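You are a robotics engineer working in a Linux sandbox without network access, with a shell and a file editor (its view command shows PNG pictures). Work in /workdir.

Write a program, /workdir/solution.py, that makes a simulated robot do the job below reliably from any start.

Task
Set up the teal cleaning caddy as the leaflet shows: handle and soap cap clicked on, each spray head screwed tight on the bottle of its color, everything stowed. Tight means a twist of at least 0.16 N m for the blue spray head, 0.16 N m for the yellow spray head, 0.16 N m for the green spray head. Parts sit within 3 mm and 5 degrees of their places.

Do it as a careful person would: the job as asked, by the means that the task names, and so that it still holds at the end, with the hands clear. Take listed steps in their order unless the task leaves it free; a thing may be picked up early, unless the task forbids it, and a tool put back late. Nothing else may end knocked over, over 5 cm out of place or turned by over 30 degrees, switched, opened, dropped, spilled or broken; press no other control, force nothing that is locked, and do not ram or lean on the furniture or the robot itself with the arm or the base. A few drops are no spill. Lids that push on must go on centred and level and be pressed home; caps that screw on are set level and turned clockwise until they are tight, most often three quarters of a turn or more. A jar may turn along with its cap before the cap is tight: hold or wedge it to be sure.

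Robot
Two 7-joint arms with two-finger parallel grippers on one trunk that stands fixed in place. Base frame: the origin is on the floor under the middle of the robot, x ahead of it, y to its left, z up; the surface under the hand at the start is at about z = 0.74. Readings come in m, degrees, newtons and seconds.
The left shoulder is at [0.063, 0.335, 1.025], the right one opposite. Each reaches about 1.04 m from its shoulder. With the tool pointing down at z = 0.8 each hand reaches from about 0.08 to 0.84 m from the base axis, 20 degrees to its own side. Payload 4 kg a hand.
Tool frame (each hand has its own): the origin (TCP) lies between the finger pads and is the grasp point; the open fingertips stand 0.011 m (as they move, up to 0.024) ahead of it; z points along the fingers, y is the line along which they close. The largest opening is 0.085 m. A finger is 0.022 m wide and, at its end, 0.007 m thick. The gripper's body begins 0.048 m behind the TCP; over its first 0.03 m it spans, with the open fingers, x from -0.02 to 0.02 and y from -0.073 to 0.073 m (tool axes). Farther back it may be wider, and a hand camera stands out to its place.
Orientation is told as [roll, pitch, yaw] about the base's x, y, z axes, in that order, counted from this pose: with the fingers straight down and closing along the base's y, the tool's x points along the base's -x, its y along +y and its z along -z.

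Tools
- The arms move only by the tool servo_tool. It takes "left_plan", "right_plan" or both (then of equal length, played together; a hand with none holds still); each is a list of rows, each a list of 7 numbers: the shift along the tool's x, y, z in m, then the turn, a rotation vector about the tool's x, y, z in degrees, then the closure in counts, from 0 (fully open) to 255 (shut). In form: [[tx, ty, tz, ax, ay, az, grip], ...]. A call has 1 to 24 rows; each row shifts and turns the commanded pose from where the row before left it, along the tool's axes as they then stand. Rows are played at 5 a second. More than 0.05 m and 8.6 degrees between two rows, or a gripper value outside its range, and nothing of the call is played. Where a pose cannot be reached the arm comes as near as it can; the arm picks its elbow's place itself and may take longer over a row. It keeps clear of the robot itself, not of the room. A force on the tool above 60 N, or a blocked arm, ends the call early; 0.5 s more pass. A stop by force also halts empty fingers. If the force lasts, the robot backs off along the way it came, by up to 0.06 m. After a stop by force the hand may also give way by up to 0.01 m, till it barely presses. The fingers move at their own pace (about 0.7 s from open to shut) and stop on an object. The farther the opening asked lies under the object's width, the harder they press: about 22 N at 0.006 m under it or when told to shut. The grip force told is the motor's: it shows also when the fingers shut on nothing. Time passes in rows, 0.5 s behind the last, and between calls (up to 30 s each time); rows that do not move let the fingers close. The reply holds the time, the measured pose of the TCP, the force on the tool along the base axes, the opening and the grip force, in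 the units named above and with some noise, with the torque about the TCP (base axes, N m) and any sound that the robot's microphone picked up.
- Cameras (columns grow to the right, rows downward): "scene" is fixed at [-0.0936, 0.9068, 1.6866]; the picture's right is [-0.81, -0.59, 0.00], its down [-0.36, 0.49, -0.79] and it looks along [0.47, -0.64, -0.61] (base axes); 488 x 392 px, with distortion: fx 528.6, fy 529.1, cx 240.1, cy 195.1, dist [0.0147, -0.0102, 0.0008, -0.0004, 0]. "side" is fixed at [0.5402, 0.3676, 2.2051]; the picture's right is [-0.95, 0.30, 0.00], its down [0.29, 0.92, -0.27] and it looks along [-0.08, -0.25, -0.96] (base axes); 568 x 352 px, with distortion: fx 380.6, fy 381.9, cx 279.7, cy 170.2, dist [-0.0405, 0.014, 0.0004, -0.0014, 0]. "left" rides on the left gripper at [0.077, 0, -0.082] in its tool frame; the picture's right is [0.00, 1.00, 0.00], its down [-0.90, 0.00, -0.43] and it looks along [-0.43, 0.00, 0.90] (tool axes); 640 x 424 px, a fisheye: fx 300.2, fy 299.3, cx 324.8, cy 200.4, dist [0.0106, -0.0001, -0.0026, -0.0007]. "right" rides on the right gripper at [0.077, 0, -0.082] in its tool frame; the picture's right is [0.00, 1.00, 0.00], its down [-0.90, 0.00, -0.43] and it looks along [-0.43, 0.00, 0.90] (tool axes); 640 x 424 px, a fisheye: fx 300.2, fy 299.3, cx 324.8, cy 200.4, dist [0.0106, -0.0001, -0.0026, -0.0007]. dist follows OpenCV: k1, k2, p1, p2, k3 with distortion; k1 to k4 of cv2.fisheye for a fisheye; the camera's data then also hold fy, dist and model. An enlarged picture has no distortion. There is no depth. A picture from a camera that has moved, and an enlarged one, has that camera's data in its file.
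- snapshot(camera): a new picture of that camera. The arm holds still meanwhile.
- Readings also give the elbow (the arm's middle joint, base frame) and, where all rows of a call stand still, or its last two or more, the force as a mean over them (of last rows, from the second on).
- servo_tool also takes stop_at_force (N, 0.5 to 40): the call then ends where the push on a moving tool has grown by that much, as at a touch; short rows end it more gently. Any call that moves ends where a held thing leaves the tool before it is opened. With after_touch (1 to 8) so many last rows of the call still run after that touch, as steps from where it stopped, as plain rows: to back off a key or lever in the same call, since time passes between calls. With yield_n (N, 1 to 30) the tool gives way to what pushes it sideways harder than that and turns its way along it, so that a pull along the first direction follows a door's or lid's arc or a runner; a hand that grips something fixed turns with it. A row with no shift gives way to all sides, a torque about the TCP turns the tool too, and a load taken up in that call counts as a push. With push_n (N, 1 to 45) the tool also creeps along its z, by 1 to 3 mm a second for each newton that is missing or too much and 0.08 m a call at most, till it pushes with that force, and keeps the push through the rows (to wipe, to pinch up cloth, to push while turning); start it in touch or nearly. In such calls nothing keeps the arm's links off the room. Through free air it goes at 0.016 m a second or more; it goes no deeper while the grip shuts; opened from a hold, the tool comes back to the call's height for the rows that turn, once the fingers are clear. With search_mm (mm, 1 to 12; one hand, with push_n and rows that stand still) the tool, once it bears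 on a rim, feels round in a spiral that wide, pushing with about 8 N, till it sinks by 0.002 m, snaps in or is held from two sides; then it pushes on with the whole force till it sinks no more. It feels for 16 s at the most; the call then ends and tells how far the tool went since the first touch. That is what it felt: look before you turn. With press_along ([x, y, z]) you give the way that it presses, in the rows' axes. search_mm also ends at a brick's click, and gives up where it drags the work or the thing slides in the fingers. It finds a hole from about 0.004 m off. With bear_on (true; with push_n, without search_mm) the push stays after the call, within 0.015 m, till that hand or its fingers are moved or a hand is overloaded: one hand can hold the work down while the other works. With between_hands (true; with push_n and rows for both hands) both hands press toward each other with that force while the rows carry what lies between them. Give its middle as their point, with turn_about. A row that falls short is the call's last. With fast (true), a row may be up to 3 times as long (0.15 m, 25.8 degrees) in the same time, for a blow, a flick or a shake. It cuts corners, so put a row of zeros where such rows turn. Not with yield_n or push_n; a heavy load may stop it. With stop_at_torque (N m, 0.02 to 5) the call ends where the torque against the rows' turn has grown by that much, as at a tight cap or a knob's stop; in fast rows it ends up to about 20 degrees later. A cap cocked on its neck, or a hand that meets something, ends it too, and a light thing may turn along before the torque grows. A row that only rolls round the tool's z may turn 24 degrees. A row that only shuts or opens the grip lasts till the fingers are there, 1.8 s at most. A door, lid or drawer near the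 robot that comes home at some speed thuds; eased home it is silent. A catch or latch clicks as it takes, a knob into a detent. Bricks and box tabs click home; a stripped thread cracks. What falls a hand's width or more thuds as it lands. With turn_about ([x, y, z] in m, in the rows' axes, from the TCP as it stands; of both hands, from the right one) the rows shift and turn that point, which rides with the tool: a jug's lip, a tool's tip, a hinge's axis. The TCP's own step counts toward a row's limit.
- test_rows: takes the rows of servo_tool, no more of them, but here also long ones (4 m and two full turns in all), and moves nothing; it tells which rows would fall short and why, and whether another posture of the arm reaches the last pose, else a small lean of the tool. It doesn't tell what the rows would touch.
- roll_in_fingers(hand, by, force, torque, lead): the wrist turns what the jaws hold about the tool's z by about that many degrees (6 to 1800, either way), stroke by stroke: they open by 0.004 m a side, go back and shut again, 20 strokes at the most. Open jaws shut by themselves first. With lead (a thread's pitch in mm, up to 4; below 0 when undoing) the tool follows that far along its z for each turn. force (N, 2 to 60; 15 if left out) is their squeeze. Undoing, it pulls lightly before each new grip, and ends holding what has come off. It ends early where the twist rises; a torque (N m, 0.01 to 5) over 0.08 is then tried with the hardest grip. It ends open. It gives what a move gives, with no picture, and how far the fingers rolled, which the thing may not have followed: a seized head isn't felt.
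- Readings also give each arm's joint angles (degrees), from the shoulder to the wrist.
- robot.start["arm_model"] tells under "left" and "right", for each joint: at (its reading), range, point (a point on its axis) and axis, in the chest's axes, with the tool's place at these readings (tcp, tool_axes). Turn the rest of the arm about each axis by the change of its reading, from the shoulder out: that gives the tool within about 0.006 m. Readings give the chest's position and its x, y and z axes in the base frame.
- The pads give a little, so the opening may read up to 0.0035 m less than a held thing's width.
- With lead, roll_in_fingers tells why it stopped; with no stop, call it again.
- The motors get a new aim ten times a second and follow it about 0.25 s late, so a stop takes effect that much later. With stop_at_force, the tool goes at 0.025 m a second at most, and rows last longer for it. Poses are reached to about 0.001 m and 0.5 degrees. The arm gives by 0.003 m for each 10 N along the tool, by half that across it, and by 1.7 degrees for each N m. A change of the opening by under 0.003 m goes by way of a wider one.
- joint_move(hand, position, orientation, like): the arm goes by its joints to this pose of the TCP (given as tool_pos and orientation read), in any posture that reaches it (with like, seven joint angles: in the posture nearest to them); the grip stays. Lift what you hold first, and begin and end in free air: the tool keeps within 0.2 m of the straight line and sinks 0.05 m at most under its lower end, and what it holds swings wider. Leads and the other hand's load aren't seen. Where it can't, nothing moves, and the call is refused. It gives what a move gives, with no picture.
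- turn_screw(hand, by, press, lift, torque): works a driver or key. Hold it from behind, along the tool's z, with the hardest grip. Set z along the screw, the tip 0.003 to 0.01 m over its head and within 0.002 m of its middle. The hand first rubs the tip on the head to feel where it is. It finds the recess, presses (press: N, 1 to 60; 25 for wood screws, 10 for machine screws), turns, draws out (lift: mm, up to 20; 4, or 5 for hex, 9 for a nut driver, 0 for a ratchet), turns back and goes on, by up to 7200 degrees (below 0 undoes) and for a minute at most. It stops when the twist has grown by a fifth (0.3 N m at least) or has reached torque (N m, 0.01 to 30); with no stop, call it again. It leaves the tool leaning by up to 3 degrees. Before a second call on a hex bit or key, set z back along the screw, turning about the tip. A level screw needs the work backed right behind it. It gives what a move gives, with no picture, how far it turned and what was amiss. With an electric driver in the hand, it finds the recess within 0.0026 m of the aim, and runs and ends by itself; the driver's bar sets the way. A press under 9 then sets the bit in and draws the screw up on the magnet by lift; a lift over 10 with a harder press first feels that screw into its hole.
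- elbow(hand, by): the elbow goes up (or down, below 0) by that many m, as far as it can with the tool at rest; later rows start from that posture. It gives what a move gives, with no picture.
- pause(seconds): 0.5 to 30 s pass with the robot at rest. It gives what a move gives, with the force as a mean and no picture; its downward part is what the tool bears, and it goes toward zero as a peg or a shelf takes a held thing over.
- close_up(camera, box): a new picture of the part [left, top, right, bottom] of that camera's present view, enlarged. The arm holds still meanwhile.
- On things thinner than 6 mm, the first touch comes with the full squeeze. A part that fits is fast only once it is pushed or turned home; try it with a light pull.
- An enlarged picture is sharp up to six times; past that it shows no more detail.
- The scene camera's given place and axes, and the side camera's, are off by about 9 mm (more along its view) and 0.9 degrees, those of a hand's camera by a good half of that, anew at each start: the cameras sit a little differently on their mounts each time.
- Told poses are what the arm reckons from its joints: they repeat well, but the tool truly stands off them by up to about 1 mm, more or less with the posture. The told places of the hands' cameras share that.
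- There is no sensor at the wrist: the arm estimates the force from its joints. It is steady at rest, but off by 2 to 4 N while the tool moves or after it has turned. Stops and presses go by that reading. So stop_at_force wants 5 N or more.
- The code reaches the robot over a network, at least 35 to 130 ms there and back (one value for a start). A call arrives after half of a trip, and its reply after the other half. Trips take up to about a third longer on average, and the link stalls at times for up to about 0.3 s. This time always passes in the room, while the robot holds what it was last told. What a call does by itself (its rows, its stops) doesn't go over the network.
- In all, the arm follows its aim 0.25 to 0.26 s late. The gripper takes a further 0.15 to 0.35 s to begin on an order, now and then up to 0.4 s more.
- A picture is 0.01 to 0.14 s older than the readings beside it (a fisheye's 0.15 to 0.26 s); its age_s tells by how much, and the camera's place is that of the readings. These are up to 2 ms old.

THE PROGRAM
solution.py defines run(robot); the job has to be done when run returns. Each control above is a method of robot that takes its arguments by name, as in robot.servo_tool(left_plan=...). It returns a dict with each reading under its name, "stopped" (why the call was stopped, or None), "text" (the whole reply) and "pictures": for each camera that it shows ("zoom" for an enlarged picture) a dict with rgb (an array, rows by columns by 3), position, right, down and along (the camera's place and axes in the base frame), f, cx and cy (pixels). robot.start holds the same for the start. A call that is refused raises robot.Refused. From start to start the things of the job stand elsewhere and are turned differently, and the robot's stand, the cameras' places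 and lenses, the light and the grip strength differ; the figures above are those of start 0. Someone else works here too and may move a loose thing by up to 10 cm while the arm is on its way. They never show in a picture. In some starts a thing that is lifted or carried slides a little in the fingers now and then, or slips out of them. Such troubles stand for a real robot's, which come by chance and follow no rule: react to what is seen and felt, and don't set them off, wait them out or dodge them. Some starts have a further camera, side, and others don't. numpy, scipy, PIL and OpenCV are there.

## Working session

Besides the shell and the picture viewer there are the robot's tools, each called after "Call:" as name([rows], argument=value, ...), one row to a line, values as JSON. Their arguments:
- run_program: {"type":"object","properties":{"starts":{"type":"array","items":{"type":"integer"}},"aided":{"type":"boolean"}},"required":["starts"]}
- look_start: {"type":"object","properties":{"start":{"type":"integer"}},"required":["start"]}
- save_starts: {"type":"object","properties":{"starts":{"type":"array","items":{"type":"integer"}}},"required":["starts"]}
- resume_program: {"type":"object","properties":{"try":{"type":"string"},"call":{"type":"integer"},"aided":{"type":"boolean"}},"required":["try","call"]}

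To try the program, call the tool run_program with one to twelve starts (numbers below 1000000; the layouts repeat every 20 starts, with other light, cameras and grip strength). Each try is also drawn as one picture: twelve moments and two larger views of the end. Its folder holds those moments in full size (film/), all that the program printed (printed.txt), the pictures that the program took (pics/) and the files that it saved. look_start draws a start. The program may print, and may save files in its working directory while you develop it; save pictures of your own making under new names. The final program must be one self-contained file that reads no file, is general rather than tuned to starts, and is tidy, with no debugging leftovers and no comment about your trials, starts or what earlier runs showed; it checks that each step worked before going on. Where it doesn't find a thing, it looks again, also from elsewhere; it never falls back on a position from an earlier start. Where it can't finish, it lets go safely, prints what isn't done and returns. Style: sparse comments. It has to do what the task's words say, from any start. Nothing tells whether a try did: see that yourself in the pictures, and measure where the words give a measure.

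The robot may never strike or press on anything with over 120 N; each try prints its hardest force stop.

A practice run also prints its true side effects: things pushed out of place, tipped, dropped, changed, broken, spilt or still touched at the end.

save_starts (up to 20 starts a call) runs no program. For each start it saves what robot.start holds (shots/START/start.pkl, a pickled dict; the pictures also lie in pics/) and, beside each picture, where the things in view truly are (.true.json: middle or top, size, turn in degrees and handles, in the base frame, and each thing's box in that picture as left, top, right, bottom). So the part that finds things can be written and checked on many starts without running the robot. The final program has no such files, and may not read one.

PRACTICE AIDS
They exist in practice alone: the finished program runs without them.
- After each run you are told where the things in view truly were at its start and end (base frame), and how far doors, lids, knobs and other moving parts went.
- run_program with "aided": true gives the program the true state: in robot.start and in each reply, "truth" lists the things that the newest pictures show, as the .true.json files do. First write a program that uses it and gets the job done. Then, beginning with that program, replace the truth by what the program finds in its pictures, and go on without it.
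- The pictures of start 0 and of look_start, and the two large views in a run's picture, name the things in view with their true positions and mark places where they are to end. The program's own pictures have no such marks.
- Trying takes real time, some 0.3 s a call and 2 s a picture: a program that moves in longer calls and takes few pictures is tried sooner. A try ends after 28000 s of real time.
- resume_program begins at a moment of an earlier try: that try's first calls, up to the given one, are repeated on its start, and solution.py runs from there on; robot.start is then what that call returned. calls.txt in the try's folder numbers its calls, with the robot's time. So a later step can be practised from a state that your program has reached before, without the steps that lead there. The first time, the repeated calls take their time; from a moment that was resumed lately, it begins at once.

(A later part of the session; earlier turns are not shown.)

```bash
cd /workdir && cat src/e_scene.py; cat src/z_debug.py
```

```text
# ---------------------------------------------------------------- what is known of the table

PARTS = ("handle", *[f"{c} {part}" for part in ("bottle", "head") for c in COLOURS], "dryer box", "eraser", "soap",
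         "soap cap", "bag roll", "brush")
SEARCH_ORDER = ("caddy", "handle", *[f"{c} {part}" for part in ("head", "bottle") for c in COLOURS], "dryer box",
                "soap", "bag roll", "brush", "leaflet", "eraser", "soap cap")
CLICKING, TOPPLING = ("handle", "soap cap"), ("head", "handle")
THREAD_PITCH, THREAD_DEPTH, PLAY = 0.003, 0.006, 0.002
FOUND, THERE = {"soap cap": 0.45}, {"caddy": 0.42}


def usual_stance(name):
    return frame(UP * (TABLE + {"head": 0.12, "handle": 0.006}.get(kind(name), 0)))


def around(spot, reach):
    return spot[0] - reach, spot[0] + reach, spot[1] - reach, spot[1] + reach


def likeliest(thing):
    """Of the poses that look alike, the one that is likeliest or easiest to handle."""
    pose, middle = thing.pose, thing.middle
    if thing.name == "eraser" and pose[:3, 2] @ (-0.5, 0, 1) < 0 or thing.name == "soap cap" and thing.tilt > 150:
        pose = pose @ turned(np.eye(4), (180, 0, 0), thing.shape.middle)
    lean, _ = lean_and_yaw(pose)
    if norm(lean) < 3:
        return turned(pose, -lean, middle)
    return pose if thing.shape.repeat else pose @ spin(bearing_of(pose[2]))


class Scene:
    """Seats hold, for each part that is in its place, its host and its pose on that. Parts that have
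    clicked or are screwed tight are fast. Of lost things the place isn't known."""

    def __init__(self, views):
        self.table = find_table(views)
        (near, right), (far, left) = self.table.shape.corners[:, :2].min(0), self.table.shape.corners[:, :2].max(0)
        self.area = near, far, right, left
        walls = [block((-500, 1500), (1000 * right - 200, 1000 * right - 80), (0, 2000)),
                 block((1000 * far + 20, 1000 * far + 200), 1500, (0, 2000))]
        self.walls = Thing("walls", np.eye(4), Shape(*[Piece("any", w, True) for w in walls], spacing=0.5))
        self.things = {name: Thing(name, np.eye(4)) for name in SHAPES}
        self.seats, self.racked, self.fast, self.lost = {}, {}, set(), set(SHAPES)
        for view in views:
            self.bound(view)

    def bound(self, view):
        view.off_table = ~view.covered(self.table)
        return view

    def others(self, *but):
        gone = [thing for name in self.lost for thing in (self.things[name], *self.riders(self.things[name]))]
        return [thing for thing in self.things.values() if thing not in (*but, *gone)]

    def obstacles(self, *but):
        return self.others(*but) + [self.walls]

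    def relief(self, *but):
        return Relief(self.others(*but), self.area)

    def foresee(self, thing):
        """The thing's host and the obstacles, as they will stand when its turn comes."""
        later = {"caddy": self.things["caddy"]}
        for name in PARTS[:PARTS.index(thing.name)]:
            place = place_of(name)
            later[name] = Thing(name, later[place.host].pose @ place.seat @ spin(-90 * (kind(name) == "head")))
        return later[place_of(thing.name).host], [later.get(other.name, other) for other in self.obstacles(thing)]

    def riders(self, host):
        direct = [self.things[name] for name, (on, _) in self.seats.items() if on is host]
        return direct + [rider for thing in direct for rider in self.riders(thing)]

    def seat(self, thing, host, seat):
        self.seats[thing.name] = host, seat
        self.shift(thing, host.pose @ seat)

    def shift(self, thing, pose):
        """Moves a thing with all that sits on it."""
        for rider in self.riders(thing):
            rider.pose = pose @ inv(thing.pose) @ rider.pose
        thing.pose = pose
        if thing.name in self.seats:
            host = self.seats[thing.name][0]
            self.seats[thing.name] = host, inv(host.pose) @ pose

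    def add_racks(self):
        """Places the stand and the holder by the parts that they hold."""
        heads = [thing for thing in self.others() if kind(thing.name) == "head"]
        racks = {"holder": ([self.things["handle"]], raised(self.things["handle"].pose, -0.006))}
        if len(heads) > 1:
            middle, along = np.mean([head.place for head in heads], axis=0), heads[-1].place - heads[0].place
            racks["stand"] = heads, frame((*middle[:2], TABLE), (0, 0, bearing_of(along) + 90))
        for name, (parts, pose) in racks.items():
            self.things[name].pose = pose
            self.lost.discard(name)
            self.racked.update({part.name: (self.things[name], inv(part.pose) @ pose) for part in parts})

    def note(self, thing, pose):
        """Takes in where a thing was found, and whether that is its place."""
        name = thing.name
        self.lost.discard(name)
        self.seats.pop(name, None)
        self.shift(thing, pose)
        if name in self.racked and thing.tilt < 1 and abs(thing.place[2] - usual_stance(name)[2, 3]) < 0.003:
            rack, beneath = self.racked[name]
            rack.pose = pose @ beneath
        if name in PARTS:
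            place, screws = place_of(name), kind(name) == "head"
            off = inv(self.things[place.host].pose @ place.seat) @ pose
            (x, y, height), yaw = off[:3, 3], bearing_of(off[:, 0]) * bool(thing.shape.repeat)
            square = thing.shape.repeat != 180 or abs(off[1, 0]) < 0.12
            if np.hypot(x, y) < 0.005 and -0.01 < height < (0.008 if name in CLICKING else 0.005) and thing.tilt < 6 and square:
                x, y = np.array([x, y]) * PLAY / max(np.hypot(x, y), PLAY)
                self.seat(thing, self.things[place.host], place.seat @ frame((x, y, height * screws), (0, 0, yaw)))
            if name not in self.seats or height > 0.0025 - THREAD_DEPTH * screws:
                self.fast.discard(name)

    def seek(self, name, area, views, anyhow=False):
        """Seeks a thing that stands as usual; with anyhow, also where it was, in its place, or fallen."""
        thing, finds = self.things[name], []
        self.lost.add(name)
        others = self.others()

        def try_at(pose, bonus):
            twin = Thing(name, pose)
            beside = others + [Thing(r.name, pose @ inv(thing.pose) @ r.pose) for r in self.riders(thing)]
            adjust(views, {twin: resting(twin)}, beside)
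            finds.append((twin, support(twin, views, beside)[0] + bonus))

        if anyhow and thing.tilt < 1:
            try_at(thing.pose, 0.06)
        if anyhow and name in PARTS:
            try_at(self.things[place_of(name).host].pose @ place_of(name).seat, 0.06)
        if max((score for _, score in finds), default=0) < 0.55:
            finds.append(search(name, usual_stance(name), area, views, others))
            if finds[-1][0] and self.riders(thing):
                try_at(finds[-1][0].pose, 0)
            if anyhow and name in PARTS:
                fallen, score = search_fallen(name, area, views, others)
                finds.append((fallen and Thing(name, likeliest(fallen)), score - 0.05))
        found, score = max(finds, key=lambda find: find[1])
        if score >= FOUND.get(name, 0.36):
            self.note(thing, found.pose)
        return name not in self.lost

    def measure(self, thing, views, least=0.4):
        """Measures a thing where it was last seen. Gives its support, and on how many points."""
        twin, others = Thing(thing.name, thing.pose), self.others(thing)
        adjust(views, {twin: resting(twin)}, others)
        score, count = support(twin, views, others)
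        if score >= least and (thing.name not in self.seats or count > 40 and self.off_seat(twin) < 1.5 * PLAY):
            self.shift(thing, twin.pose)
        return score, count

    def off_seat(self, thing):
        place = place_of(thing.name)
        return norm((thing.place - (self.things[place.host].pose @ place.seat)[:3, 3])[:2])

    def review(self, views, loads):
        """Measures all that shows. What ought to show and doesn't is lost; what sits badly isn't in place."""
        for thing in self.others(*loads):
            if thing.name == "caddy" or thing.name in PARTS and not self.riders(thing):
                score, count = self.measure(thing, views)
                if count > 100 and score < 0.22:
                    self.lost.add(thing.name)
                elif count > 100 and thing.name in self.seats:
                    twin, others = Thing(thing.name, thing.pose), self.others(thing)
                    adjust(views, {twin: unbound(twin)}, others)
                    if support(twin, views, others)[0] > max(score + 0.12, 0.45):
                        self.note(thing, twin.pose)

    def righted(self, thing):
        """For a part that leans in its well, or sits on one that does: its pose when turned upright there."""
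        host = place_of(thing.name).host
        well = (self.things["caddy"].pose @ place_of(thing.name if host == "caddy" else host).seat)[:3, 3]
        if 5 < thing.tilt < 35:
            hinge = thing.place + thing.pose[:3, 2] * (TABLE + DECK - thing.place[2]) / thing.pose[2, 2]
            if norm((hinge - well)[:2]) < 0.009:
                return turned(thing.pose, -lean_and_yaw(thing.pose)[0], hinge)
        return None

    def retreats(self, thing):
        """The shifts that take the caddy away from a thing close beside it, the best first."""
        caddy, (near, far, right, left) = self.things["caddy"], self.area
        cargo = [caddy, *self.riders(caddy)]
        points = np.concatenate([carry(part.pose, part.shape.skin) for part in cargo])
        points, rest = points + 0.02 * UP * (points[:, 2:] < TABLE + 0.02), self.obstacles(*cargo)

        def apart(shift):
            return min(caddy.shape.distance(carry(inv(caddy.pose), carry(thing.pose, thing.shape.skin) - shift)).min(), 0.06)

        beside = (abs(carry(inv(caddy.pose), thing.middle)) > caddy.shape.corners.max(0))[:2].any()
        shifts, now = [], clearance(points, rest, 0.006)
        for way in range(0, 360, 20) if beside and apart(0) < 0.045 else ():
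            for length in np.arange(0.01, 0.1, 0.01):
                shift = length * spin(way)[:3, 0]
                free, (x, y, _) = clearance(points + shift, rest, 0.02), (points + shift).T
                if free < min(0.006, now + length / 5) or not (near < x.min() < x.max() < far and right < y.min() < y.max() < left):
                    break
                if apart(shift) > apart(0) + 0.012:
                    shifts.append((apart(shift) + free - length / 10, shift))
        return [shift for _, shift in sorted(shifts, key=lambda option: -option[0])]

    def clearings(self, thing):
        """Poses in which a thing may be left on the table, each with a cost: best standing, else lying
        with its top toward the robot, at worst as it is."""
        near, far, right, left = self.area
        others = self.others(thing)
        taken = cKDTree(np.concatenate([carry(other.pose, other.shape.skin)[:, :2] for other in others]))
        topples = 60 * (kind(thing.name) in TOPPLING)
        leans = {(0, 0, 0): 2 * topples, (90, 0, 0): 20, (-90, 0, 0): 20, (0, 90, 0): 20 + topples, (0, -90, 0): 20 + topples}
        leans.setdefault(tuple(turn_of(thing.pose)), 150)
        goals = []
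        for side in (-0.3, 0, 0.3):
            spots = np.array(list(itertools.product(np.arange(near + 0.08, far - 0.1, 0.02), side + np.arange(-0.14, 0.15, 0.02))))
            free = np.minimum(taken.query(spots)[0], np.minimum(spots[:, 1] - right, left - spots[:, 1]))
            costs = 25 * np.maximum(thing.shape.radius + 0.05 - free, 0) + 4 * abs(spots[:, 0] - 0.5)
            for lean, yaw in itertools.product(leans, range(0, 360, 20)):
                pose = frame((*spots[costs.argmin()], 0), (0, 0, yaw)) @ frame(turn=lean) @ frame(-thing.shape.middle)
                pose = raised(pose, TABLE - carry(pose, thing.shape.corners)[:, 2].min())
                if clearance(carry(raised(pose, 0.01), thing.shape.skin), others, 0.008) >= 0.008:
                    goals.append((costs.min() + leans[lean] + 3 * pose[0, 2], pose))
        return goals


# ======== development only ========
import copy, pickle, time, traceback, base64
LOG = open('log.txt', 'w')
np.set_printoptions(suppress=True, linewidth=200, precision=1)
TRUE={'caddy':'cleaning caddy','leaflet':'leaflet','handle':'caddy handle','dryer box':'dryer sheet box','soap':'soap bottle','bag roll':'trash bag roll','eraser':'eraser pad','brush':'scrub brush','soap cap':'soap cap','stand':'drying stand','holder':'slotted holder'}
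for _c in COLOURS: TRUE[_c+' head']=_c+' spray head'; TRUE[_c+' bottle']=_c+' spray bottle'
class Spy:
    def __init__(s, robot, n=0):
        s.r, s.start, s.Refused, s.n, s.t, s.last = robot, robot.start, robot.Refused, n, 0, robot.start
        s.truth = {t['name']: t for t in robot.start.get('truth', [])}; s.looks = []; s.held = []; s.now = dict(s.truth)
    def __getattr__(s, name):
        def call(**kw):
            try: rep = getattr(s.r, name)(**kw)
            except s.Refused as e:
                log('REFUSED', name, str(e)[:200]); raise
            s.n += globals().get('COUNT_TESTS', 1) or name != 'test_rows'; s.t = rep.get('time_s', s.t)
            if s.t - s.start.get('time_s', 0) > globals().get('CAP', 2100): raise TimeoutError('dev time cap')
            if 'left_tool_pos' in rep: s.last = rep
            if name == 'snapshot':
                s.now = {t['name']: t for t in rep.get('truth', [])}
                held = [TRUE[h.load.name] for h in JOB.hands if h.load]
                for k, t in s.now.items():
                    o = s.truth.get(k)
                    if o and k not in held and k not in s.held and (norm(np.subtract(o['centre'], t['centre'])) > 0.004 or abs(o['tilt'] - t['tilt']) > 4):
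                        log('  TRUTH', k, 'moved', 1000 * np.subtract(t['centre'], o['centre']), 'yaw', round(wrap(t['yaw'] - o['yaw'])), 'tilt', t['tilt'])
                s.truth.update(s.now); s.held = held
                if any(t['centre'][2] < 0.5 for t in s.now.values()): raise TimeoutError('on the floor')
            if rep.get('stopped'): log('  stopped:', str(rep['stopped']).replace('the force on the tool changed by as much as was asked','touch').split('; the commanded')[0][:170])
            if name == 'test_rows' and 'every row' not in rep['text']: log('  TEST', rep['text'][:300])
            if rep.get('heard'): log('  heard:', rep['heard'])
            return rep
        return call
SPY = JOB = None
def log(*a): print('%4d %5.0f' % (SPY.n, SPY.t), *a, file=LOG, flush=True)
def err(thing):
    t = getattr(SPY, 'now', SPY.truth).get(TRUE.get(thing.name))
    if not t: return ''
    rp = thing.shape.repeat
    return 'err %s yaw %.1f tilt %.1f/%s' % (1000 * (thing.middle - t['centre']), (bearing_of(thing.pose[:, 0]) - t['yaw'] + rp / 2) % rp - rp / 2 if rp else 0, thing.tilt, t['tilt'])
def show(a):
    if isinstance(a, (Thing, Hand)): return a.name
    if isinstance(a, (float, np.floating)): return '%.4g' % a
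    if isinstance(a, np.ndarray): return str(1000 * a[:3, 3]) if a.shape == (4, 4) else '~'
    if isinstance(a, Plan): return '%s pitch %.0f w %.0f open %.0f roll %.0f' % (a.hand.name, angle_between(a.tool[:3, 2], -UP), 1000 * a.width, 1000 * a.opening, a.hand.posture(a.tool)[2])
    if isinstance(a, tuple) and len(a) < 4: return '(' + ' '.join(map(show, a)) + ')'
    return str(a) if isinstance(a, (str, int, bool, np.bool_, np.integer, type(None))) else '~'
def trace(owner, name, before=False, extra=None, args=True):
    d = owner if isinstance(owner, dict) else owner.__dict__
    if name not in d: return
    f = d[name]
    def g(*a, **k):
        words = ' '.join(w for w in map(show, a) if w != '~') if args else ''
        if before: log(name.upper(), words)
        was = {id(x): x.pose.copy() for x in a if isinstance(x, Thing)}
        if isinstance(a[-1], Hand) or len(a) > 1 and isinstance(a[1], Hand): was['grasp'] = a[1].grasp.copy()
        r = f(*a, **k)
        if not before: log(' ', name, words, '->', show(r), extra(a, was) if extra else '')
        return r
    owner.__setitem__(name, g) if isinstance(owner, dict) else setattr(owner, name, g)
def moved(a, was):
    t = a[1]; d = inv(was[id(t)]) @ t.pose
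    return 'by %s %.1f %s' % (1000 * (t.place - was[id(t)][:3, 3]), turn_of(d)[2], err(t))
def slid(a, was):
    h = a[1]; d = inv(h.grasp) @ was['grasp']
    return '%s base %s turn %s %s' % (h.load.name, 1000 * (inv(h.grasp)[:3, 3] - inv(was['grasp'])[:3, 3]), turn_of(d), err(h.load)) if h.load else ''
def state(h): return 'z %.1f ' % (1000 * h.pose[2, 3]) + 'lag %s w %.1f/%.0f F %s' % (1000 * (h.pose[:3, 3] - h.aim[:3, 3]), 1000 * h.width, h.squeeze, np.array(SPY.last[h.name + '_contact_force']))
def dump():
    sc = JOB.scene
    return dict(n=SPY.n, hands=[{k: (v.name if isinstance(v, Thing) else v) for k, v in h.__dict__.items() if k not in ('robot', 'held')} for h in JOB.hands],
                job={k: (v.name if isinstance(v, Hand) else copy.deepcopy(v)) for k, v in JOB.__dict__.items() if k not in ('robot', 'scene', 'hands', 'views', 'survey')},
                things=sc and {k: t.pose.copy() for k, t in sc.things.items()}, seats=sc and {k: (h.name, s) for k, (h, s) in sc.seats.items()},
                table=sc and sc.table.shape.corners, lost=sc and set(sc.lost), fast=sc and set(sc.fast), racked=sc and {k: (h.name, s) for k, (h, s) in sc.racked.items()}, truth=getattr(SPY, 'now', SPY.truth))
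_look = Hand.look
def look(h):
    v = _look(h); SPY.looks.append(dict(dump(), hand=h.name, lens={k: x for k, x in v.lens.items() if k != 'rgb'})); return v
Hand.look = look
STEPS = []
for _n in ('make_room', 'unhem', 'straighten', 'fit', 'tighten', 'click', 'check', 'search_for'):
    if _n in Job.__dict__:
        def _w(self, *a, _f=Job.__dict__[_n], _n=_n):
            STEPS.append(((_n, *map(show, a)), dump())); pickle.dump((STEPS, SPY.looks), open('state.pkl', 'wb')); return _f(self, *a)
        _w.__name__ = _n; setattr(Job, _n, _w)
for _n in ('make_room', 'unhem', 'straighten', 'fit', 'tighten', 'click', 'park', 'recover', 'find', 'set_aside', 'check', 'release', 'lower', 'look_all_over', 'unwind'): trace(Job, _n, True)
trace(Job, 'inspect', extra=slid); trace(Job, 'check_load', extra=lambda a, w: err(a[1].load)); trace(Scene, 'measure', extra=moved)
trace(Scene, 'seek', extra=lambda a, w: err(a[0].things[a[1]]) if a[1] in a[0].things else '')
trace(Scene, 'note', extra=lambda a, w: 'seated %s fast %s' % (a[1].name in a[0].seats, a[1].name in a[0].fast)); trace(globals(), 'search_fallen'); trace(globals(), 'slide_of'); trace(globals(), 'search'); trace(globals(), 'plan_move'); trace(globals(), 'plan_turning')
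for _n in ('feel', 'press', 'jaws'): trace(Hand, _n, extra=lambda a, w: state(a[0]))
trace(Job, 'stroke', extra=lambda a, w: 'z %.1f ' % (1000 * a[1].load.place[2]) + state(a[1]) if a[1].load else '')
trace(globals(), 'plan_showing'); trace(Job, 'travel', extra=lambda a, w: str(np.array(a[1].joints).round()))
_init = Trouble.__init__
def _trouble(s, *a): log('TROUBLE', *a); Exception.__init__(s, *a)
Trouble.__init__ = _trouble
RESUME = globals().get('RESUME')
def restore(st, robot):
    job = Job.__new__(Job); job.robot = robot; job.hands = []
    slab = Thing('table', frame(UP * TABLE), Shape(Piece('any', 1000 * st['table'], True), spacing=0.03))
    ft = globals()['find_table']; globals()['find_table'] = lambda v: slab
    sc = job.scene = Scene([]); globals()['find_table'] = ft
    sc.things = {k: Thing(k, p) for k, p in st['things'].items()}; sc.lost, sc.fast = st['lost'], st['fast']
    sc.seats, sc.racked = ({k: (sc.things[h], s) for k, (h, s) in st[w].items()} for w in ('seats', 'racked'))
    for d in st['hands']:
        h = Hand.__new__(Hand); h.__dict__.update(d); h.robot = robot; h.held = None; h.load = h.load and sc.things[h.load]; job.hands.append(h)
    job.__dict__.update(st['job']); job.busy = next((h for h in job.hands if h.name == job.busy), None)
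    return job
_jinit = Job.__init__
def _ji(self, robot):
    global JOB
    JOB = self
    if RESUME:
        self.__dict__.update(restore(pickle.loads(base64.b64decode(RESUME)), robot).__dict__); self.survey = lambda: None
    else: _jinit(self, robot)
Job.__init__ = _ji
_dump = dump
def dump():
    d = _dump(); d['job'].pop('survey', None); return d
_run = run
def run(robot):
    global SPY
    SPY = Spy(robot, pickle.loads(base64.b64decode(RESUME))['n'] if RESUME else 0); t0 = time.process_time()
    try: _run(SPY)
    except Exception: log('CRASH', traceback.format_exc()); print('CRASH')
    log('END cpu %.0f' % (time.process_time() - t0)); pickle.dump((STEPS, SPY.looks), open('state.pkl', 'wb'))
```

```bash
cd /workdir && cat dev/lg.sh; cat dev/x4.py; cat dev/st.py; grep -v "measure\|  travel\|check_load\|slide_of\| jaws" runs/034_start30/log.txt | cut -c1-190 | sed -n '20,140p'
```

```text
#!/bin/sh
# lg.sh RUNPREFIX [pattern]: the notable lines of the logs
for d in /workdir/runs/$1*; do echo "== $(basename $d)"; grep -E "${2:-TROUBLE|TRUTH|CRASH|REFUSED|END|FIND|Error}" $d/log.txt | cut -c1-${W:-170} | sed -E 's/ +/ /g' | head -${N:-25}; done

# forced drops: in each start a few parts are let fall once on their way to the caddy
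import random
_travel, _drop = Job.travel, {}
def _dropping(self, hand, goal):
    if not _drop:
        rnd = _drop['rnd'] = random.Random(int(1e6 * self.scene.things['caddy'].place[0]))
        _drop['names'] = set(rnd.sample([n for n in PARTS if n not in globals().get('NODROP', ())], globals().get('DROPS', 2)))
        log('DROPPLAN', _drop['names'])
    if hand.load and hand.load.name in _drop['names']:
        _drop['names'].remove(hand.load.name)
        path = self.route(hand, goal)
        k = int(len(path) * _drop['rnd'].uniform(0.05, 0.85)); keep = hand.closure
        j = max(k - 4, 0); hand.play(path[:j + 1]); hand.closure = closure_for(hand.width + 0.01); hand.play(path[j + 1:j + 6] or path[-1:])
        log('DROPPED', hand.load.name, 'frac %.2f' % (k / len(path)), 1000 * hand.load.middle, 'lowest', round(1000 * carry(hand.load.pose, hand.load.shape.corners)[:, 2].min()))
        hand.closure = keep; hand.play([hand.aim] * 4)
        raise Trouble('forced drop')
    return _travel(self, hand, goal)
Job.travel = _dropping
"""job=state('030_90',282): the Job as it stood at the first step from that call on"""
from off import *
import os
np.set_printoptions(precision=3,suppress=True,linewidth=200)
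def state(run,n):
    d=glob.glob('/workdir/runs/'+run.replace('_','_start'))[0]; S,_=pickle.load(open(d+'/state.pkl','rb'))
    what,st=[s for s in S if s[1]['n']>=n][0]; print(what,st['n'])
    job=Job.__new__(Job); job.hands=[]; import off
    slab=Thing('table',frame(UP*TABLE),Shape(Piece('any',1000*st['table'],True),spacing=.03)); off.find_table=lambda v:slab
    sc=job.scene=Scene([]); sc.things={k:Thing(k,p) for k,p in st['things'].items()}; sc.lost,sc.fast=st['lost'],st['fast']
    sc.seats,sc.racked=({k:(sc.things[h],s) for k,(h,s) in st[w].items()} for w in('seats','racked'))
    for x in st['hands']:
        h=Hand.__new__(Hand); h.__dict__.update(x); h.load=h.load and sc.things[h.load]; job.hands.append(h)
    job.__dict__.update(st['job']); return job
def top(things,extra=(),size=420,area=(.28,.95,-.35,.45)):
    k=size/(area[1]-area[0]); im=np.full((size,int(k*(area[3]-area[2])),3),200,np.uint8)
    C={'teal':(140,140,0),'blue':(255,0,0),'yellow':(0,220,220),'green':(0,160,0),'purple':(200,0,160),'orange':(0,120,255),'white':(255,255,255),'black':(30,30,30),'wood':(70,120,160),'brown':(40,60,90),'any':(150,150,150)}
    ps=sorted([(carry(t.pose,p.corners),p.colour) for t in (*things,*extra) if t.name!='walls' for p in t.shape.pieces if p.colour!='table'],key=lambda x:x[0][:,2].max())
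    for c,col in ps:
        h=cv2.convexHull(np.c_[(area[3]-c[:,1])*k,(area[1]-c[:,0])*k].astype(np.int32)); cv2.fillConvexPoly(im,h,C.get(col,(180,220,230))); cv2.polylines(im,[h],True,(0,0,0),1)
    return im
  14    30   note blue bottle [591.9 292.4 740.1] -> None seated False fast False
  14    30   seek blue bottle -> True err [ 0.9 -0.6  0.1] yaw 0.0 tilt 0.0/0
  14    30   search yellow bottle [  0.   0. 740.] -> (yellow bottle 0.4998) 
  14    30   note yellow bottle [425.7 243.5 740.3] -> None seated False fast False
  14    30   seek yellow bottle -> True err [ 0.7 -0.5  0.3] yaw 0.0 tilt 0.0/0
  14    30   search green bottle [  0.   0. 740.] -> (green bottle 0.639) 
  14    30   note green bottle [533.2 192.3 740.4] -> None seated False fast False
  14    30   seek green bottle -> True err [ 0.2 -0.7  0.4] yaw 0.0 tilt 0.0/0
  14    30   search dryer box [  0.   0. 740.] -> (dryer box 0.6655) 
  14    30   note dryer box [ 605.6 -417.1  739.8] -> None seated False fast False
  14    30   seek dryer box -> True err [ 0.6 -0.1  0.2] yaw -0.2 tilt 0.0/0
  14    30   search soap [  0.   0. 740.] -> (soap 0.758) 
  14    30   note soap [471.2  96.5 740.1] -> None seated False fast False
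  14    30   seek soap -> True err [ 0.2 -0.5  0.1] yaw 0.0 tilt 0.0/0
  14    30   search bag roll [  0.   0. 740.] -> (bag roll 0.624) 
  14    30   note bag roll [470.7  15.1 740.1] -> None seated False fast False
  14    30   seek bag roll -> True err [0.7 0.1 0.6] yaw 0.0 tilt 0.0/0
  14    30   search brush [  0.   0. 740.] -> (brush 0.6456) 
  14    30   note brush [ 654.3 -210.9  740. ] -> None seated False fast False
  14    30   seek brush -> True err [1.3 0.1 0. ] yaw 0.0 tilt 0.0/0
  14    30   search leaflet [  0.   0. 740.] -> (leaflet 0.6745) 
  14    30   note leaflet [836.2  65.7 740.2] -> None seated False fast False
  14    30   seek leaflet -> True 
  14    30   search eraser [  0.   0. 740.] -> (eraser 0.7119) 
  14    30   note eraser [ 579.7 -192.3  739.8] -> None seated False fast False
  14    30   seek eraser -> True err [0.7 0.7 0.3] yaw -0.2 tilt 0.0/0
  14    30   search soap cap [  0.   0. 740.] -> (soap cap 0.6286) 
  14    30   note soap cap [ 485.1 -185.2  740. ] -> None seated False fast False
  14    30   seek soap cap -> True err [ 1.1 -0.2 -0. ] yaw 0.0 tilt 0.0/0
  14    30 MAKE_ROOM dryer box
  14    30   plan_move dryer box 0.036 0.02 -> (0.6079 right pitch 0 w 30 open 60 roll 8) 
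  14    30 MAKE_ROOM eraser
  14    30   plan_move eraser 0.036 0.02 -> (2.931 right pitch 0 w 24 open 54 roll -45) 
  14    30 MAKE_ROOM soap
  14    30   plan_move soap 0.036 0.02 -> (0.5643 left pitch 8 w 18 open 48 roll -1) 
  14    30 MAKE_ROOM soap cap
  14    30   plan_move soap cap 0.012 0.02 -> (1.183 right pitch 8 w 26 open 56 roll 75) 
  14    30 MAKE_ROOM bag roll
  14    30   plan_move bag roll 0.036 0.02 -> (0.6125 left pitch 8 w 34 open 64 roll -10) 
  14    30 MAKE_ROOM brush
  14    30   plan_move brush 0.036 0.02 -> (1.595 left pitch 24 w 34 open 64 roll -4) 
  14    30 FIT handle
  14    30   plan_move handle 0.056 0.044 -> (0.3687 right pitch 0 w 14 open 44 roll -11) 
  14    30 DROPPLAN {'handle', 'blue head'}
  19    68   feel right [ 616.5 -325.3  909.2] 10 -> False z 908.4 lag [-0.3 -0.4 -0.8] w 43.9/0 F [ 0.2  0.5 -0.2]
  24    72   plan_showing right left walls -> ([ 549.9 -310.   970.8] [ 550.  -101.9  999.7]) 
  27    77 DROPPED handle frac 0.43 [ 550.1 -310.   888.5] lowest 808
  28    79 TROUBLE forced drop
  28    79 RECOVER 
  28    79 TROUBLE the handle isn't where it was
  30    82 FIND handle
  41    98   search handle [  0.   0. 746.] -> (handle 0.6705) 
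  41    98   search_fallen handle -> (handle 0.8417) 
  41    98   note handle [ 619.3 -325.7  744.8] -> None seated False fast False
  41    98   seek handle -> True err [ 0.3  0.3 -0.7] yaw -0.4 tilt 0.0/2
  41    98 FIT handle
  41    98   plan_move handle 0.056 0.044 -> (0.4267 right pitch 0 w 14 open 44 roll -11) 
  46   113   feel right [ 618.  -329.   908.2] 10 -> False z 907.8 lag [ 0.  -0.1 -0.4] w 43.9/0 F [ 0.1 -1.3  3. ]
  51   117   plan_showing right left walls -> ([ 550.4 -310.   971.1] [ 550.  -101.9  999.7]) 
  57   127 PARK left
  60   133   inspect right -> 0.6981 handle base [ 0.4 -0.  -0. ] turn [ 0.  -0.2 -0.1] err [-0.8 -0.8 -1.2] yaw -0.1 tilt 0.3/1
  64   141 TROUBLE the handle has slid
  64   141 RECOVER 
  65   142 FIT handle
  65   142   plan_showing right left walls -> ([ 479.4 -250.   940.6] [480.  -41.9 969.2]) 
  72   156 PARK left
  74   162   inspect right -> 0.6982 handle base [ 0.6  0.2 11.5] turn [-0.1  0.3  0. ] err [-0.2  0.1 -1.5] yaw -0.2 tilt 0.2/0
  82   175   feel right [621.9   5.9 980.6] -> False z 980.7 lag [-0.4 -0.3  0.1] w 13.9/31 F [ 0.6  0.6 -0.5]
  89   185   stopped: stopped in row 14 (right hand): touch
  89   185   heard: snap
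  89   185   feel right [622.    5.9 915.6] -> True z 917.5 lag [0. 0. 0.] w 13.9/31 F [-2.  0.  3.]
  90   186 RELEASE right caddy [0. 0. 4.]
  93   189 FIT blue bottle
  93   189   plan_move blue bottle 0.036 0.02 -> (0.2545 left pitch 0 w 27 open 57 roll -26) 
  93   189 PARK right
 102   207   feel left [591.3 292.8 881. ] 10 -> False z 880.9 lag [ 0.2  0.2 -0.1] w 57.1/0 F [-0.3 -1.2  2.8]
 115   224   feel left [570.5 -73.1 926.7] -> False z 926.8 lag [-0.   0.2  0.1] w 26.7/31 F [-0.9  0.   0. ]
 119   229   feel left [570.7 -73.2 881.7] -> False z 885.2 lag [0.6 0.  3.5] w 26.7/31 F [ 0.5 -0.7  4.2]
 120   230 RELEASE left caddy [-82.  47.   4.]
 123   233 FIT yellow bottle
 123   233   plan_move yellow bottle 0.036 0.02 -> (0.2882 left pitch 0 w 27 open 57 roll -2) 
 129   245   feel left [425.1 244.4 881.2] 10 -> False z 881.1 lag [ 0.5 -0.2 -0.1] w 56.8/0 F [1.8 0.6 0.4]
 140   260   feel left [574.9   9.1 926.6] -> False z 926.5 lag [-0.1  0.3 -0.1] w 26.7/31 F [-1.   0.2 -0.9]
 144   265   feel left [574.7   9.1 881.5] -> False z 885.3 lag [-0.   0.2  3.8] w 26.7/31 F [-0.1  0.4  5.2]
 145   266 RELEASE left caddy [ 0. 47.  4.]
 148   269 FIT green bottle
 148   269   plan_move green bottle 0.036 0.02 -> (0.1004 left pitch 0 w 27 open 57 roll 1) 
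 153   279   feel left [532.5 192.8 881.3] 10 -> False z 882.0 lag [0.  0.7 0.7] w 57.8/0 F [ 1.4 -0.7  0.7]
 167   296   feel left [577.7  90.4 926.1] -> False z 925.8 lag [ 0.3  0.7 -0.3] w 26.1/31 F [0.5 1.  0.6]
 171   301   feel left [577.7  90.4 881.1] -> False z 884.9 lag [0.7 0.4 3.8] w 26.1/31 F [-1.7 -0.2  5. ]
 172   302 RELEASE left caddy [82. 47.  4.]
 175   305 FIT blue head
 175   305   plan_move blue head 0.109 0.112 -> (0.7335 left pitch 8 w 19 open 49 roll -98) 
 182   319   feel left [583.1 394.9 913. ] 10 -> False z 912.2 lag [-0.4  0.2 -0.8] w 49.2/0 F [ 0.4 -0.7 -0.4]
 190   330   heard: thud
 190   330 DROPPED blue head frac 0.74 [529.8  19.7 968.8] lowest 888
 191   332 TROUBLE forced drop
 191   332 RECOVER 
 191   332 TROUBLE the blue head isn't where it was
 193   335 FIND blue head
 201   347 PARK left
 209   364   search blue head [  0.   0. 860.] -> (blue head 0.1333) 
 209   364   search_fallen blue head -> (blue head 0.6837) 
 209   364   note blue head [511.6 241.3 760.6] -> None seated False fast False
 209   364   seek blue head -> True err [-0.8  0.3  2.6] yaw -1.4 tilt 101.3/100
 209   364 PARK right
 227   410   search blue head [  0.   0. 860.] -> (blue head 0.1157) 
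 227   410   search_fallen blue head -> (blue head 0.7164) 
 227   410   note blue head [511.5 241.  758.6] -> None seated False fast False
 227   410   seek blue head -> True err [-0.8  0.5 -1.8] yaw 0.2 tilt 99.1/100
 227   410 FIT blue head
 227   410   plan_move blue head 0.109 0.02 -> (8.739 right pitch 25 w 59 open 85 roll 28) 
 227   410 PARK left
 236   440   feel right [517.  223.1 767.6] 10 -> False z 768.6 lag [-0.1  0.5  1. ] w 85.1/0 F [ 1.9 -1.4 -0.5]
 244   449   plan_showing right left walls -> ([468.1 -68.7 882.2] [480.  138.1 964. ]) 
 252   463 PARK left
 254   468   inspect right -> 0.3383 blue head base [  4.4   0.  -11.7] turn [ 0.  12.4 -0. ] err [-15.2   1.6   0.8] yaw -0.8 tilt 12.3/3
 261   491   feel right [559.1 -71.7 897.6] -> False z 896.6 lag [-0.5 -0.1 -1. ] w 57.1/27 F [-1.   0.6 -0.5]
 267   498   stopped: stopped in row 3 (right hand): touch
 267   498   feel right [559.1 -71.7 878.6] -> True z 894.6 lag [0. 0. 0.] w 57.1/26 F [ 0.9  1.2 -0.3]
 269   501   stopped: stopped in row 4 (right hand): touch
```

```bash
cd /workdir && awk '$1>=236' runs/034_start30/log.txt | cut -c1-200 | sed -E 's/ +/ /g' | head -130
```

```text
 236 440 feel right [517. 223.1 767.6] 10 -> False z 768.6 lag [-0.1 0.5 1. ] w 85.1/0 F [ 1.9 -1.4 -0.5]
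 240 444 measure blue head 0.3 -> (0.4758 207) by [ 0.3 -0.2 0.3] -0.2 err [ 0.4 -0.7 -1.7] yaw -0.6 tilt 99.6/100
 241 446 jaws right 0 -> None z 768.2 lag [0. 0.1 0.1] w 58.4/31 F [ 1.9 -0.9 -1.4]
 244 449 plan_showing right left walls -> ([468.1 -68.7 882.2] [480. 138.1 964. ]) 
 248 459 travel right [468.1 -68.7 882.2] -> None [ 66. 53. -4. 128. 101. 78. 1.]
 250 463 travel left [480. 138.1 964. ] -> None [ -1. 31. 9. 108. -62. 71. -43.]
 252 463 PARK left
 254 468 travel left [ 420. 520. 1150.] -> None [-16. 13. 17. 73. -4. 95. 4.]
 254 468 check_load right -> None err [ 1.2 -1.2 1.4] yaw -0.8 tilt 0.2/3
 254 468 inspect right -> 0.3383 blue head base [ 4.4 0. -11.7] turn [ 0. 12.4 -0. ] err [-15.2 1.6 0.8] yaw -0.8 tilt 12.3/3
 258 485 travel right [ 564.8 -73.5 1002.6] -> None [ -8. 46. -4. 113. -99. 80. -20.]
 259 485 measure caddy 0.42 -> (0 0) by [0. 0. 0.] 0.0 err [-0.1 0.7 -0.7] yaw -0.3 tilt 0.0/0
 259 485 measure blue bottle -> (0 0) by [0. 0. 0.] -0.0 err [ 0.3 -0.5 -0.5] yaw 0.0 tilt 0.0/0
 259 485 slide_of blue head -> -7.206e-06 
 259 485 check_load right True -> None err [ -5.8 -16.2 0.2] yaw 1.0 tilt 0.1/15
 261 491 feel right [559.1 -71.7 897.6] -> False z 896.6 lag [-0.5 -0.1 -1. ] w 57.1/27 F [-1. 0.6 -0.5]
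 263 492 measure caddy 0.42 -> (0.3123 15) by [0. 0. 0.] 0.0 err [-0.1 0.7 -0.7] yaw -0.3 tilt 0.0/0
 263 492 measure blue bottle -> (0.1088 239) by [0. 0. 0.] -0.0 err [ 1.3 2.5 -1.5] yaw 0.0 tilt 0.0/3
 263 492 slide_of blue head -> 0.0002857 
 263 492 check_load right False -> None err [ -5.4 -15.7 0.3] yaw 1.0 tilt 0.1/15
 267 498 stopped: stopped in row 3 (right hand): touch
 267 498 feel right [559.1 -71.7 878.6] -> True z 894.6 lag [0. 0. 0.] w 57.1/26 F [ 0.9 1.2 -0.3]
 269 501 stopped: stopped in row 4 (right hand): touch
 269 501 feel right [560.8 -72.3 878.6] -> True z 894.6 lag [0. 0. 0.] w 57.1/26 F [-0.4 0. 0.7]
 271 504 stopped: stopped in row 4 (right hand): touch
 271 504 feel right [557.4 -71.2 878.6] -> True z 894.7 lag [0. 0. 0.] w 57.1/27 F [-2.2 -0.2 3.2]
 273 506 stopped: stopped in row 4 (right hand): touch
 273 506 feel right [560.4 -70.5 878.6] -> True z 894.6 lag [0. 0. 0.] w 57.1/26 F [0.4 1.9 1.8]
 275 509 stopped: stopped in row 4 (right hand): touch
 275 509 feel right [557.8 -72.9 878.6] -> True z 895.3 lag [0. 0. 0.] w 57.1/27 F [ 0.6 -0.5 1.6]
 277 512 stopped: stopped in row 4 (right hand): touch
 277 512 feel right [558.7 -70. 878.6] -> True z 894.5 lag [0. 0. 0.] w 57.1/27 F [2.2 1.9 1. ]
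 279 515 stopped: stopped in row 3 (right hand): touch
 279 515 feel right [559.5 -73.5 878.6] -> True z 894.8 lag [0. 0. 0.] w 57.1/27 F [ 0.2 -0.2 2.2]
 281 518 stopped: stopped in row 4 (right hand): touch
 281 518 feel right [562.4 -72.8 878.6] -> True z 895.0 lag [0. 0. 0.] w 57.1/27 F [-0.1 -0.1 1.3]
 283 521 stopped: stopped in row 4 (right hand): touch
 283 521 feel right [555.7 -70.7 878.6] -> True z 894.5 lag [0. 0. 0.] w 57.1/27 F [0.6 1. 1.8]
 283 521 TROUBLE the blue head didn't go in
 283 521 RECOVER 
 286 526 FIT blue head
 286 526 plan_showing right left walls -> ([478. -70.8 883.1] [480. 138.1 964. ]) 
 287 526 TEST right hand would fall short: row 10, 11, 12 (row 10: the arm would meet the robot's body; short by 0.062 m and 17.0 degrees; another posture of the arm reaches the last pose)
 288 526 TEST right hand would fall short: row 9, 10, 11, 12 (row 9: the arm would meet the robot's body; short by 0.022 m and 6.0 degrees; another posture of the arm reaches the last pose)
 289 526 TEST right hand would fall short: row 10, 11 (row 10: the arm would meet the robot's body; short by 0.044 m and 13.0 degrees; another posture of the arm reaches the last pose)
 290 526 TEST right hand would fall short: row 9, 10, 11, 12, 13 (row 9: the arm would meet the robot's body; short by 0.024 m and 6.0 degrees; another posture of the arm reaches the last pose)
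 291 526 TEST right hand would fall short: row 10, 11, 12 (row 10: the arm would meet the robot's body; short by 0.066 m and 17.0 degrees; another posture of the arm reaches the last pose)
 292 526 TEST right hand would fall short: row 8, 9, 10, 11, 12 (row 8: the arm would meet the robot's body; short by 0.046 m and 11.0 degrees; another posture of the arm reaches the last pose)
 293 526 TEST right hand would fall short: row 8, 9, 10, 11, 12 (row 8: the arm would meet the robot's body; short by 0.012 m and 3.0 degrees; another posture of the arm reaches the last pose)
 294 526 TEST right hand would fall short: row 8, 9, 10, 11 (row 8: the arm would meet the robot's body; short by 0.045 m and 11.0 degrees; another posture of the arm reaches the last pose)
 295 526 TEST right hand would fall short: row 9, 10, 11 (row 9: the arm would meet the robot's body; short by 0.037 m and 10.0 degrees; another posture of the arm reaches the last pose)
 301 557 travel right [478. -70.8 883.1] -> None [ 61. 66. -8. 133. 114. 101. -15.]
 303 562 travel left [480. 138.1 964. ] -> None [ -2. 31. 7. 108. -61. 70. -44.]
 304 562 TRUTH blue spray bottle moved [ 1. 4. -1.] yaw 7 tilt 0
 305 562 PARK left
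 307 566 travel left [ 420. 520. 1150.] -> None [-17. 13. 15. 73. -4. 95. 4.]
 307 566 check_load right -> None err [-14.9 0.7 -0.2] yaw 1.3 tilt 0.2/13
 307 566 inspect right -> 0.1946 blue head base [0. 0. 0.] turn [ 0. 0. -0.] err [-14.9 0.7 -0.2] yaw 1.3 tilt 0.2/13
 308 566 TEST right hand would fall short: row 9, 10, 11, 12, 13 (row 9: the arm would meet the robot's body; short by 0.026 m and 7.0 degrees; another posture of the arm reaches the last pose)
 309 566 TEST right hand would fall short: row 9, 10, 11, 12, 13 (row 9: the arm would meet the robot's body; short by 0.017 m and 5.0 degrees; another posture of the arm reaches the last pose)
 310 566 TEST right hand would fall short: row 9, 10 (row 9: the arm would meet the robot's body; short by 0.022 m and 6.0 degrees; another posture of the arm reaches the last pose)
 311 566 TEST right hand would fall short: row 9 (row 9: the arm would meet the robot's body; short by 0.02 m and 6.0 degrees; another posture of the arm reaches the last pose)
 312 566 TEST right hand would fall short: row 9, 10, 11, 12, 13 (row 9: the arm would meet the robot's body; short by 0.074 m and 21.0 degrees; another posture of the arm reaches the last pose)
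 313 566 TEST right hand would fall short: row 9, 10, 11, 12, 13, 14 (row 9: the arm would meet the robot's body; short by 0.025 m and 7.0 degrees; another posture of the arm reaches the last pose
 314 566 TEST right hand would fall short: row 10, 11, 12, 13, 14 (row 10: the arm would meet the robot's body; short by 0.02 m and 6.0 degrees; another posture of the arm reaches the last pose)
 315 566 TEST right hand would fall short: row 10, 11, 12, 13, 14 (row 10: the arm would meet the robot's body; short by 0.022 m and 6.0 degrees; another posture of the arm reaches the last pose)
 316 566 TEST right hand would fall short: row 11, 12 (row 11: the arm would meet the robot's body; short by 0.022 m and 6.0 degrees; another posture of the arm reaches the last pose)
 323 598 travel right [ 564.1 -73.3 1002.4] -> None [ 11. 48. 24. 114. -106. 98. -24.]
 324 598 measure caddy 0.42 -> (0 0) by [0. 0. 0.] 0.0 err [-0.1 0.7 -0.7] yaw -0.3 tilt 0.0/0
 324 598 measure blue bottle -> (0 0) by [0. 0. 0.] 0.0 err [-0.4 -1.3 -0.7] yaw 0.0 tilt 0.0/0
 324 598 slide_of blue head -> -0.001565 
 324 598 check_load right True -> None err [ -4.1 -10.2 0.4] yaw 4.8 tilt 0.2/15
 326 605 feel right [558.4 -71.5 897.4] -> False z 897.0 lag [-0.3 0.6 -0.4] w 56.8/25 F [0.8 0.1 1.3]
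 329 607 TRUTH blue spray bottle moved [-6. -7. 3.] yaw 3 tilt 9
 329 607 measure caddy 0.42 -> (0.3284 16) by [0. 0. 0.] 0.0 err [-0.1 0.7 -0.7] yaw -0.3 tilt 0.0/0
 329 607 measure blue bottle -> (0.1681 251) by [0. 0. 0.] 0.0 err [ 5.6 5.7 -3.7] yaw 0.0 tilt 0.0/9
 329 607 slide_of blue head -> -0.001157 
 329 607 check_load right False -> None err [-4.5 -9.9 0.7] yaw 4.8 tilt 0.3/15
 331 610 stopped: stopped in row 3 (right hand): touch
 331 610 feel right [558.4 -71.5 878.4] -> True z 897.0 lag [0. 0. 0.] w 56.8/25 F [ 0.4 -0.8 0.6]
 333 613 stopped: stopped in row 3 (right hand): touch
 333 613 feel right [560.1 -72.1 878.4] -> True z 897.0 lag [0. 0. 0.] w 56.8/26 F [ 2. -1.1 3.6]
 335 616 stopped: stopped in row 4 (right hand): touch
 335 616 feel right [556.6 -71. 878.4] -> True z 897.0 lag [0. 0. 0.] w 56.8/25 F [-0.6 -0.4 1.3]
 337 618 stopped: stopped in row 4 (right hand): touch
 337 618 feel right [559.7 -70.3 878.4] -> True z 897.1 lag [0. 0. 0.] w 56.8/26 F [1.8 0.9 1.5]
 339 621 stopped: stopped in row 4 (right hand): touch
 339 621 feel right [557. -72.8 878.4] -> True z 897.3 lag [0. 0. 0.] w 56.8/26 F [0.7 1.3 2. ]
 341 624 stopped: stopped in row 4 (right hand): touch
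 341 624 feel right [558. -69.8 878.4] -> True z 897.1 lag [0. 0. 0.] w 56.8/26 F [-0.1 0.4 3.2]
 343 627 stopped: stopped in row 4 (right hand): touch
 343 627 feel right [558.8 -73.3 878.4] -> True z 897.6 lag [0. 0. 0.] w 56.8/26 F [ 0.1 -1. 0.8]
 345 630 stopped: stopped in row 3 (right hand): touch
 345 630 feel right [561.7 -72.6 878.4] -> True z 897.8 lag [0. 0. 0.] w 56.8/26 F [-0.1 0.2 2.4]
 347 633 stopped: stopped in row 4 (right hand): touch
 347 633 feel right [555. -70.5 878.4] -> True z 896.7 lag [0. 0. 0.] w 56.8/26 F [-0.2 -0.5 2.8]
 347 633 TROUBLE the blue head didn't go in
 347 633 RECOVER 
 348 635 FIT blue head
 348 635 plan_showing right left walls -> ([478. -70.8 883.1] [480. 138.1 964. ]) 
 349 635 TEST right hand would fall short: row 10, 11, 12 (row 10: the arm would meet the robot's body; short by 0.064 m and 17.0 degrees; another posture of the arm reaches the last pose)
 350 635 TEST right hand would fall short: row 9, 10, 11, 12 (row 9: the arm would meet the robot's body; short by 0.023 m and 6.0 degrees; another posture of the arm reaches the last pose)
 351 635 TEST right hand would fall short: row 10, 11 (row 10: the arm would meet the robot's body; short by 0.05 m and 14.0 degrees; another posture of the arm reaches the last pose)
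 352 635 TEST right hand would fall short: row 9, 10, 11, 12, 13 (row 9: the arm would meet the robot's body; short by 0.025 m and 6.0 degrees; another posture of the arm reaches the last pose)
 353 635 TEST right hand would fall short: row 10, 11, 12, 13 (row 10: the arm would meet the robot's body; short by 0.06 m and 16.0 degrees; another posture of the arm reaches the last pose)
 354 635 TEST right hand would fall short: row 8, 9, 10, 11, 12 (row 8: the arm would meet the robot's body; short by 0.046 m and 11.0 degrees; another posture of the arm reaches the last pose)
 355 635 TEST right hand would fall short: row 8, 9, 10, 11, 12 (row 8: the arm would meet the robot's body; short by 0.01 m and 3.0 degrees; another posture of the arm reaches the last pose)
 356 635 TEST right hand would fall short: row 8, 9, 10 (row 8: the arm would meet the robot's body; short by 0.041 m and 10.0 degrees; another posture of the arm reaches the last pose)
 357 635 TEST right hand would fall short: row 9, 10, 11, 12 (row 9: the arm would meet the robot's body; short by 0.044 m and 12.0 degrees; another posture of the arm reaches the last pose)
 364 667 travel right [478. -70.8 883.1] -> None [ 62. 66. -7. 133. 114. 100. -14.]
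 368 674 travel left [480. 138.1 964. ] -> None [ -3. 31. 6. 108. -61. 70. -44.]
 369 674 TRUTH blue spray bottle moved [ 7. 6. -3.] yaw 0 tilt 0
 370 674 PARK left
 373 680 travel left [ 420. 520. 1150.] -> None [-17. 13. 14. 73. -3. 95. 3.]
 373 680 check_load right -> None err [-6.1 0.8 2. ] yaw 3.9 tilt 0.2/13
 373 680 inspect right -> 0.1809 blue head base [0. 0. 0.] turn [ 0. 0. -0.] err [-6.1 0.8 2. ] yaw 3.9 tilt 0.2/13
 374 680 TEST right hand would fall short: row 9, 10, 11, 12, 13 (row 9: the arm would meet the robot's body; short by 0.029 m and 8.0 degrees; another posture of the arm reaches the last pose)
 375 680 TEST right hand would fall short: row 9, 10, 11, 12, 13 (row 9: the arm would meet the robot's body; short by 0.02 m and 6.0 degrees; another posture of the arm reaches the last pose)
 376 680 TEST right hand would fall short: row 9, 10 (row 9: the arm would meet the robot's body; short by 0.024 m and 7.0 degrees; another posture of the arm reaches the last pose)
 377 680 TEST right hand would fall short: row 9 (row 9: the arm would meet the robot's body; short by 0.022 m and 6.0 degrees; another posture of the arm reaches the last pose)
 378 680 TEST right hand would fall short: row 9, 10, 11, 12, 13 (row 9: the arm would meet the robot's body; short by 0.075 m and 21.0 degrees; another posture of the arm reaches the last pose)
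 379 680 TEST right hand would fall short: row 9, 10, 11, 12, 13, 14 (row 9: the arm would meet the robot's body; short by 0.026 m and 7.0 degrees; another posture of the arm reaches the last pose
 380 680 TEST right hand would fall short: row 10, 11, 12, 13, 14 (row 10: the arm would meet the robot's body; short by 0.02 m and 6.0 degrees; another posture of the arm reaches the last pose)
 381 680 TEST right hand would fall short: row 10, 11, 12, 13, 14 (row 10: the arm would meet the robot's body; short by 0.041 m and 11.0 degrees; another posture of the arm reaches the last pose)
 382 680 TEST right hand would fall short: row 11 (row 11: the arm would meet the robot's body; short by 0.022 m and 6.0 degrees; another posture of the arm reaches the last pose)
 388 711 travel right [ 564.1 -73.3 1002.4] -> None [ 12. 48. 24. 114. -106. 99. -24.]
 389 711 measure caddy 0.42 -> (0 0) by [0. 0. 0.] 0.0 err [-0.1 0.7 -0.7] yaw -0.3 tilt 0.0/0
 389 711 measure blue bottle -> (0 0) by [0. 0. 0.] 0.0 err [-1.4 -0.3 -0.7] yaw 0.0 tilt 0.0/0
 389 711 slide_of blue head -> -0.000411 
 389 711 check_load right True -> None err [-2.7 -6.8 1. ] yaw 3.6 tilt 0.2/14
```

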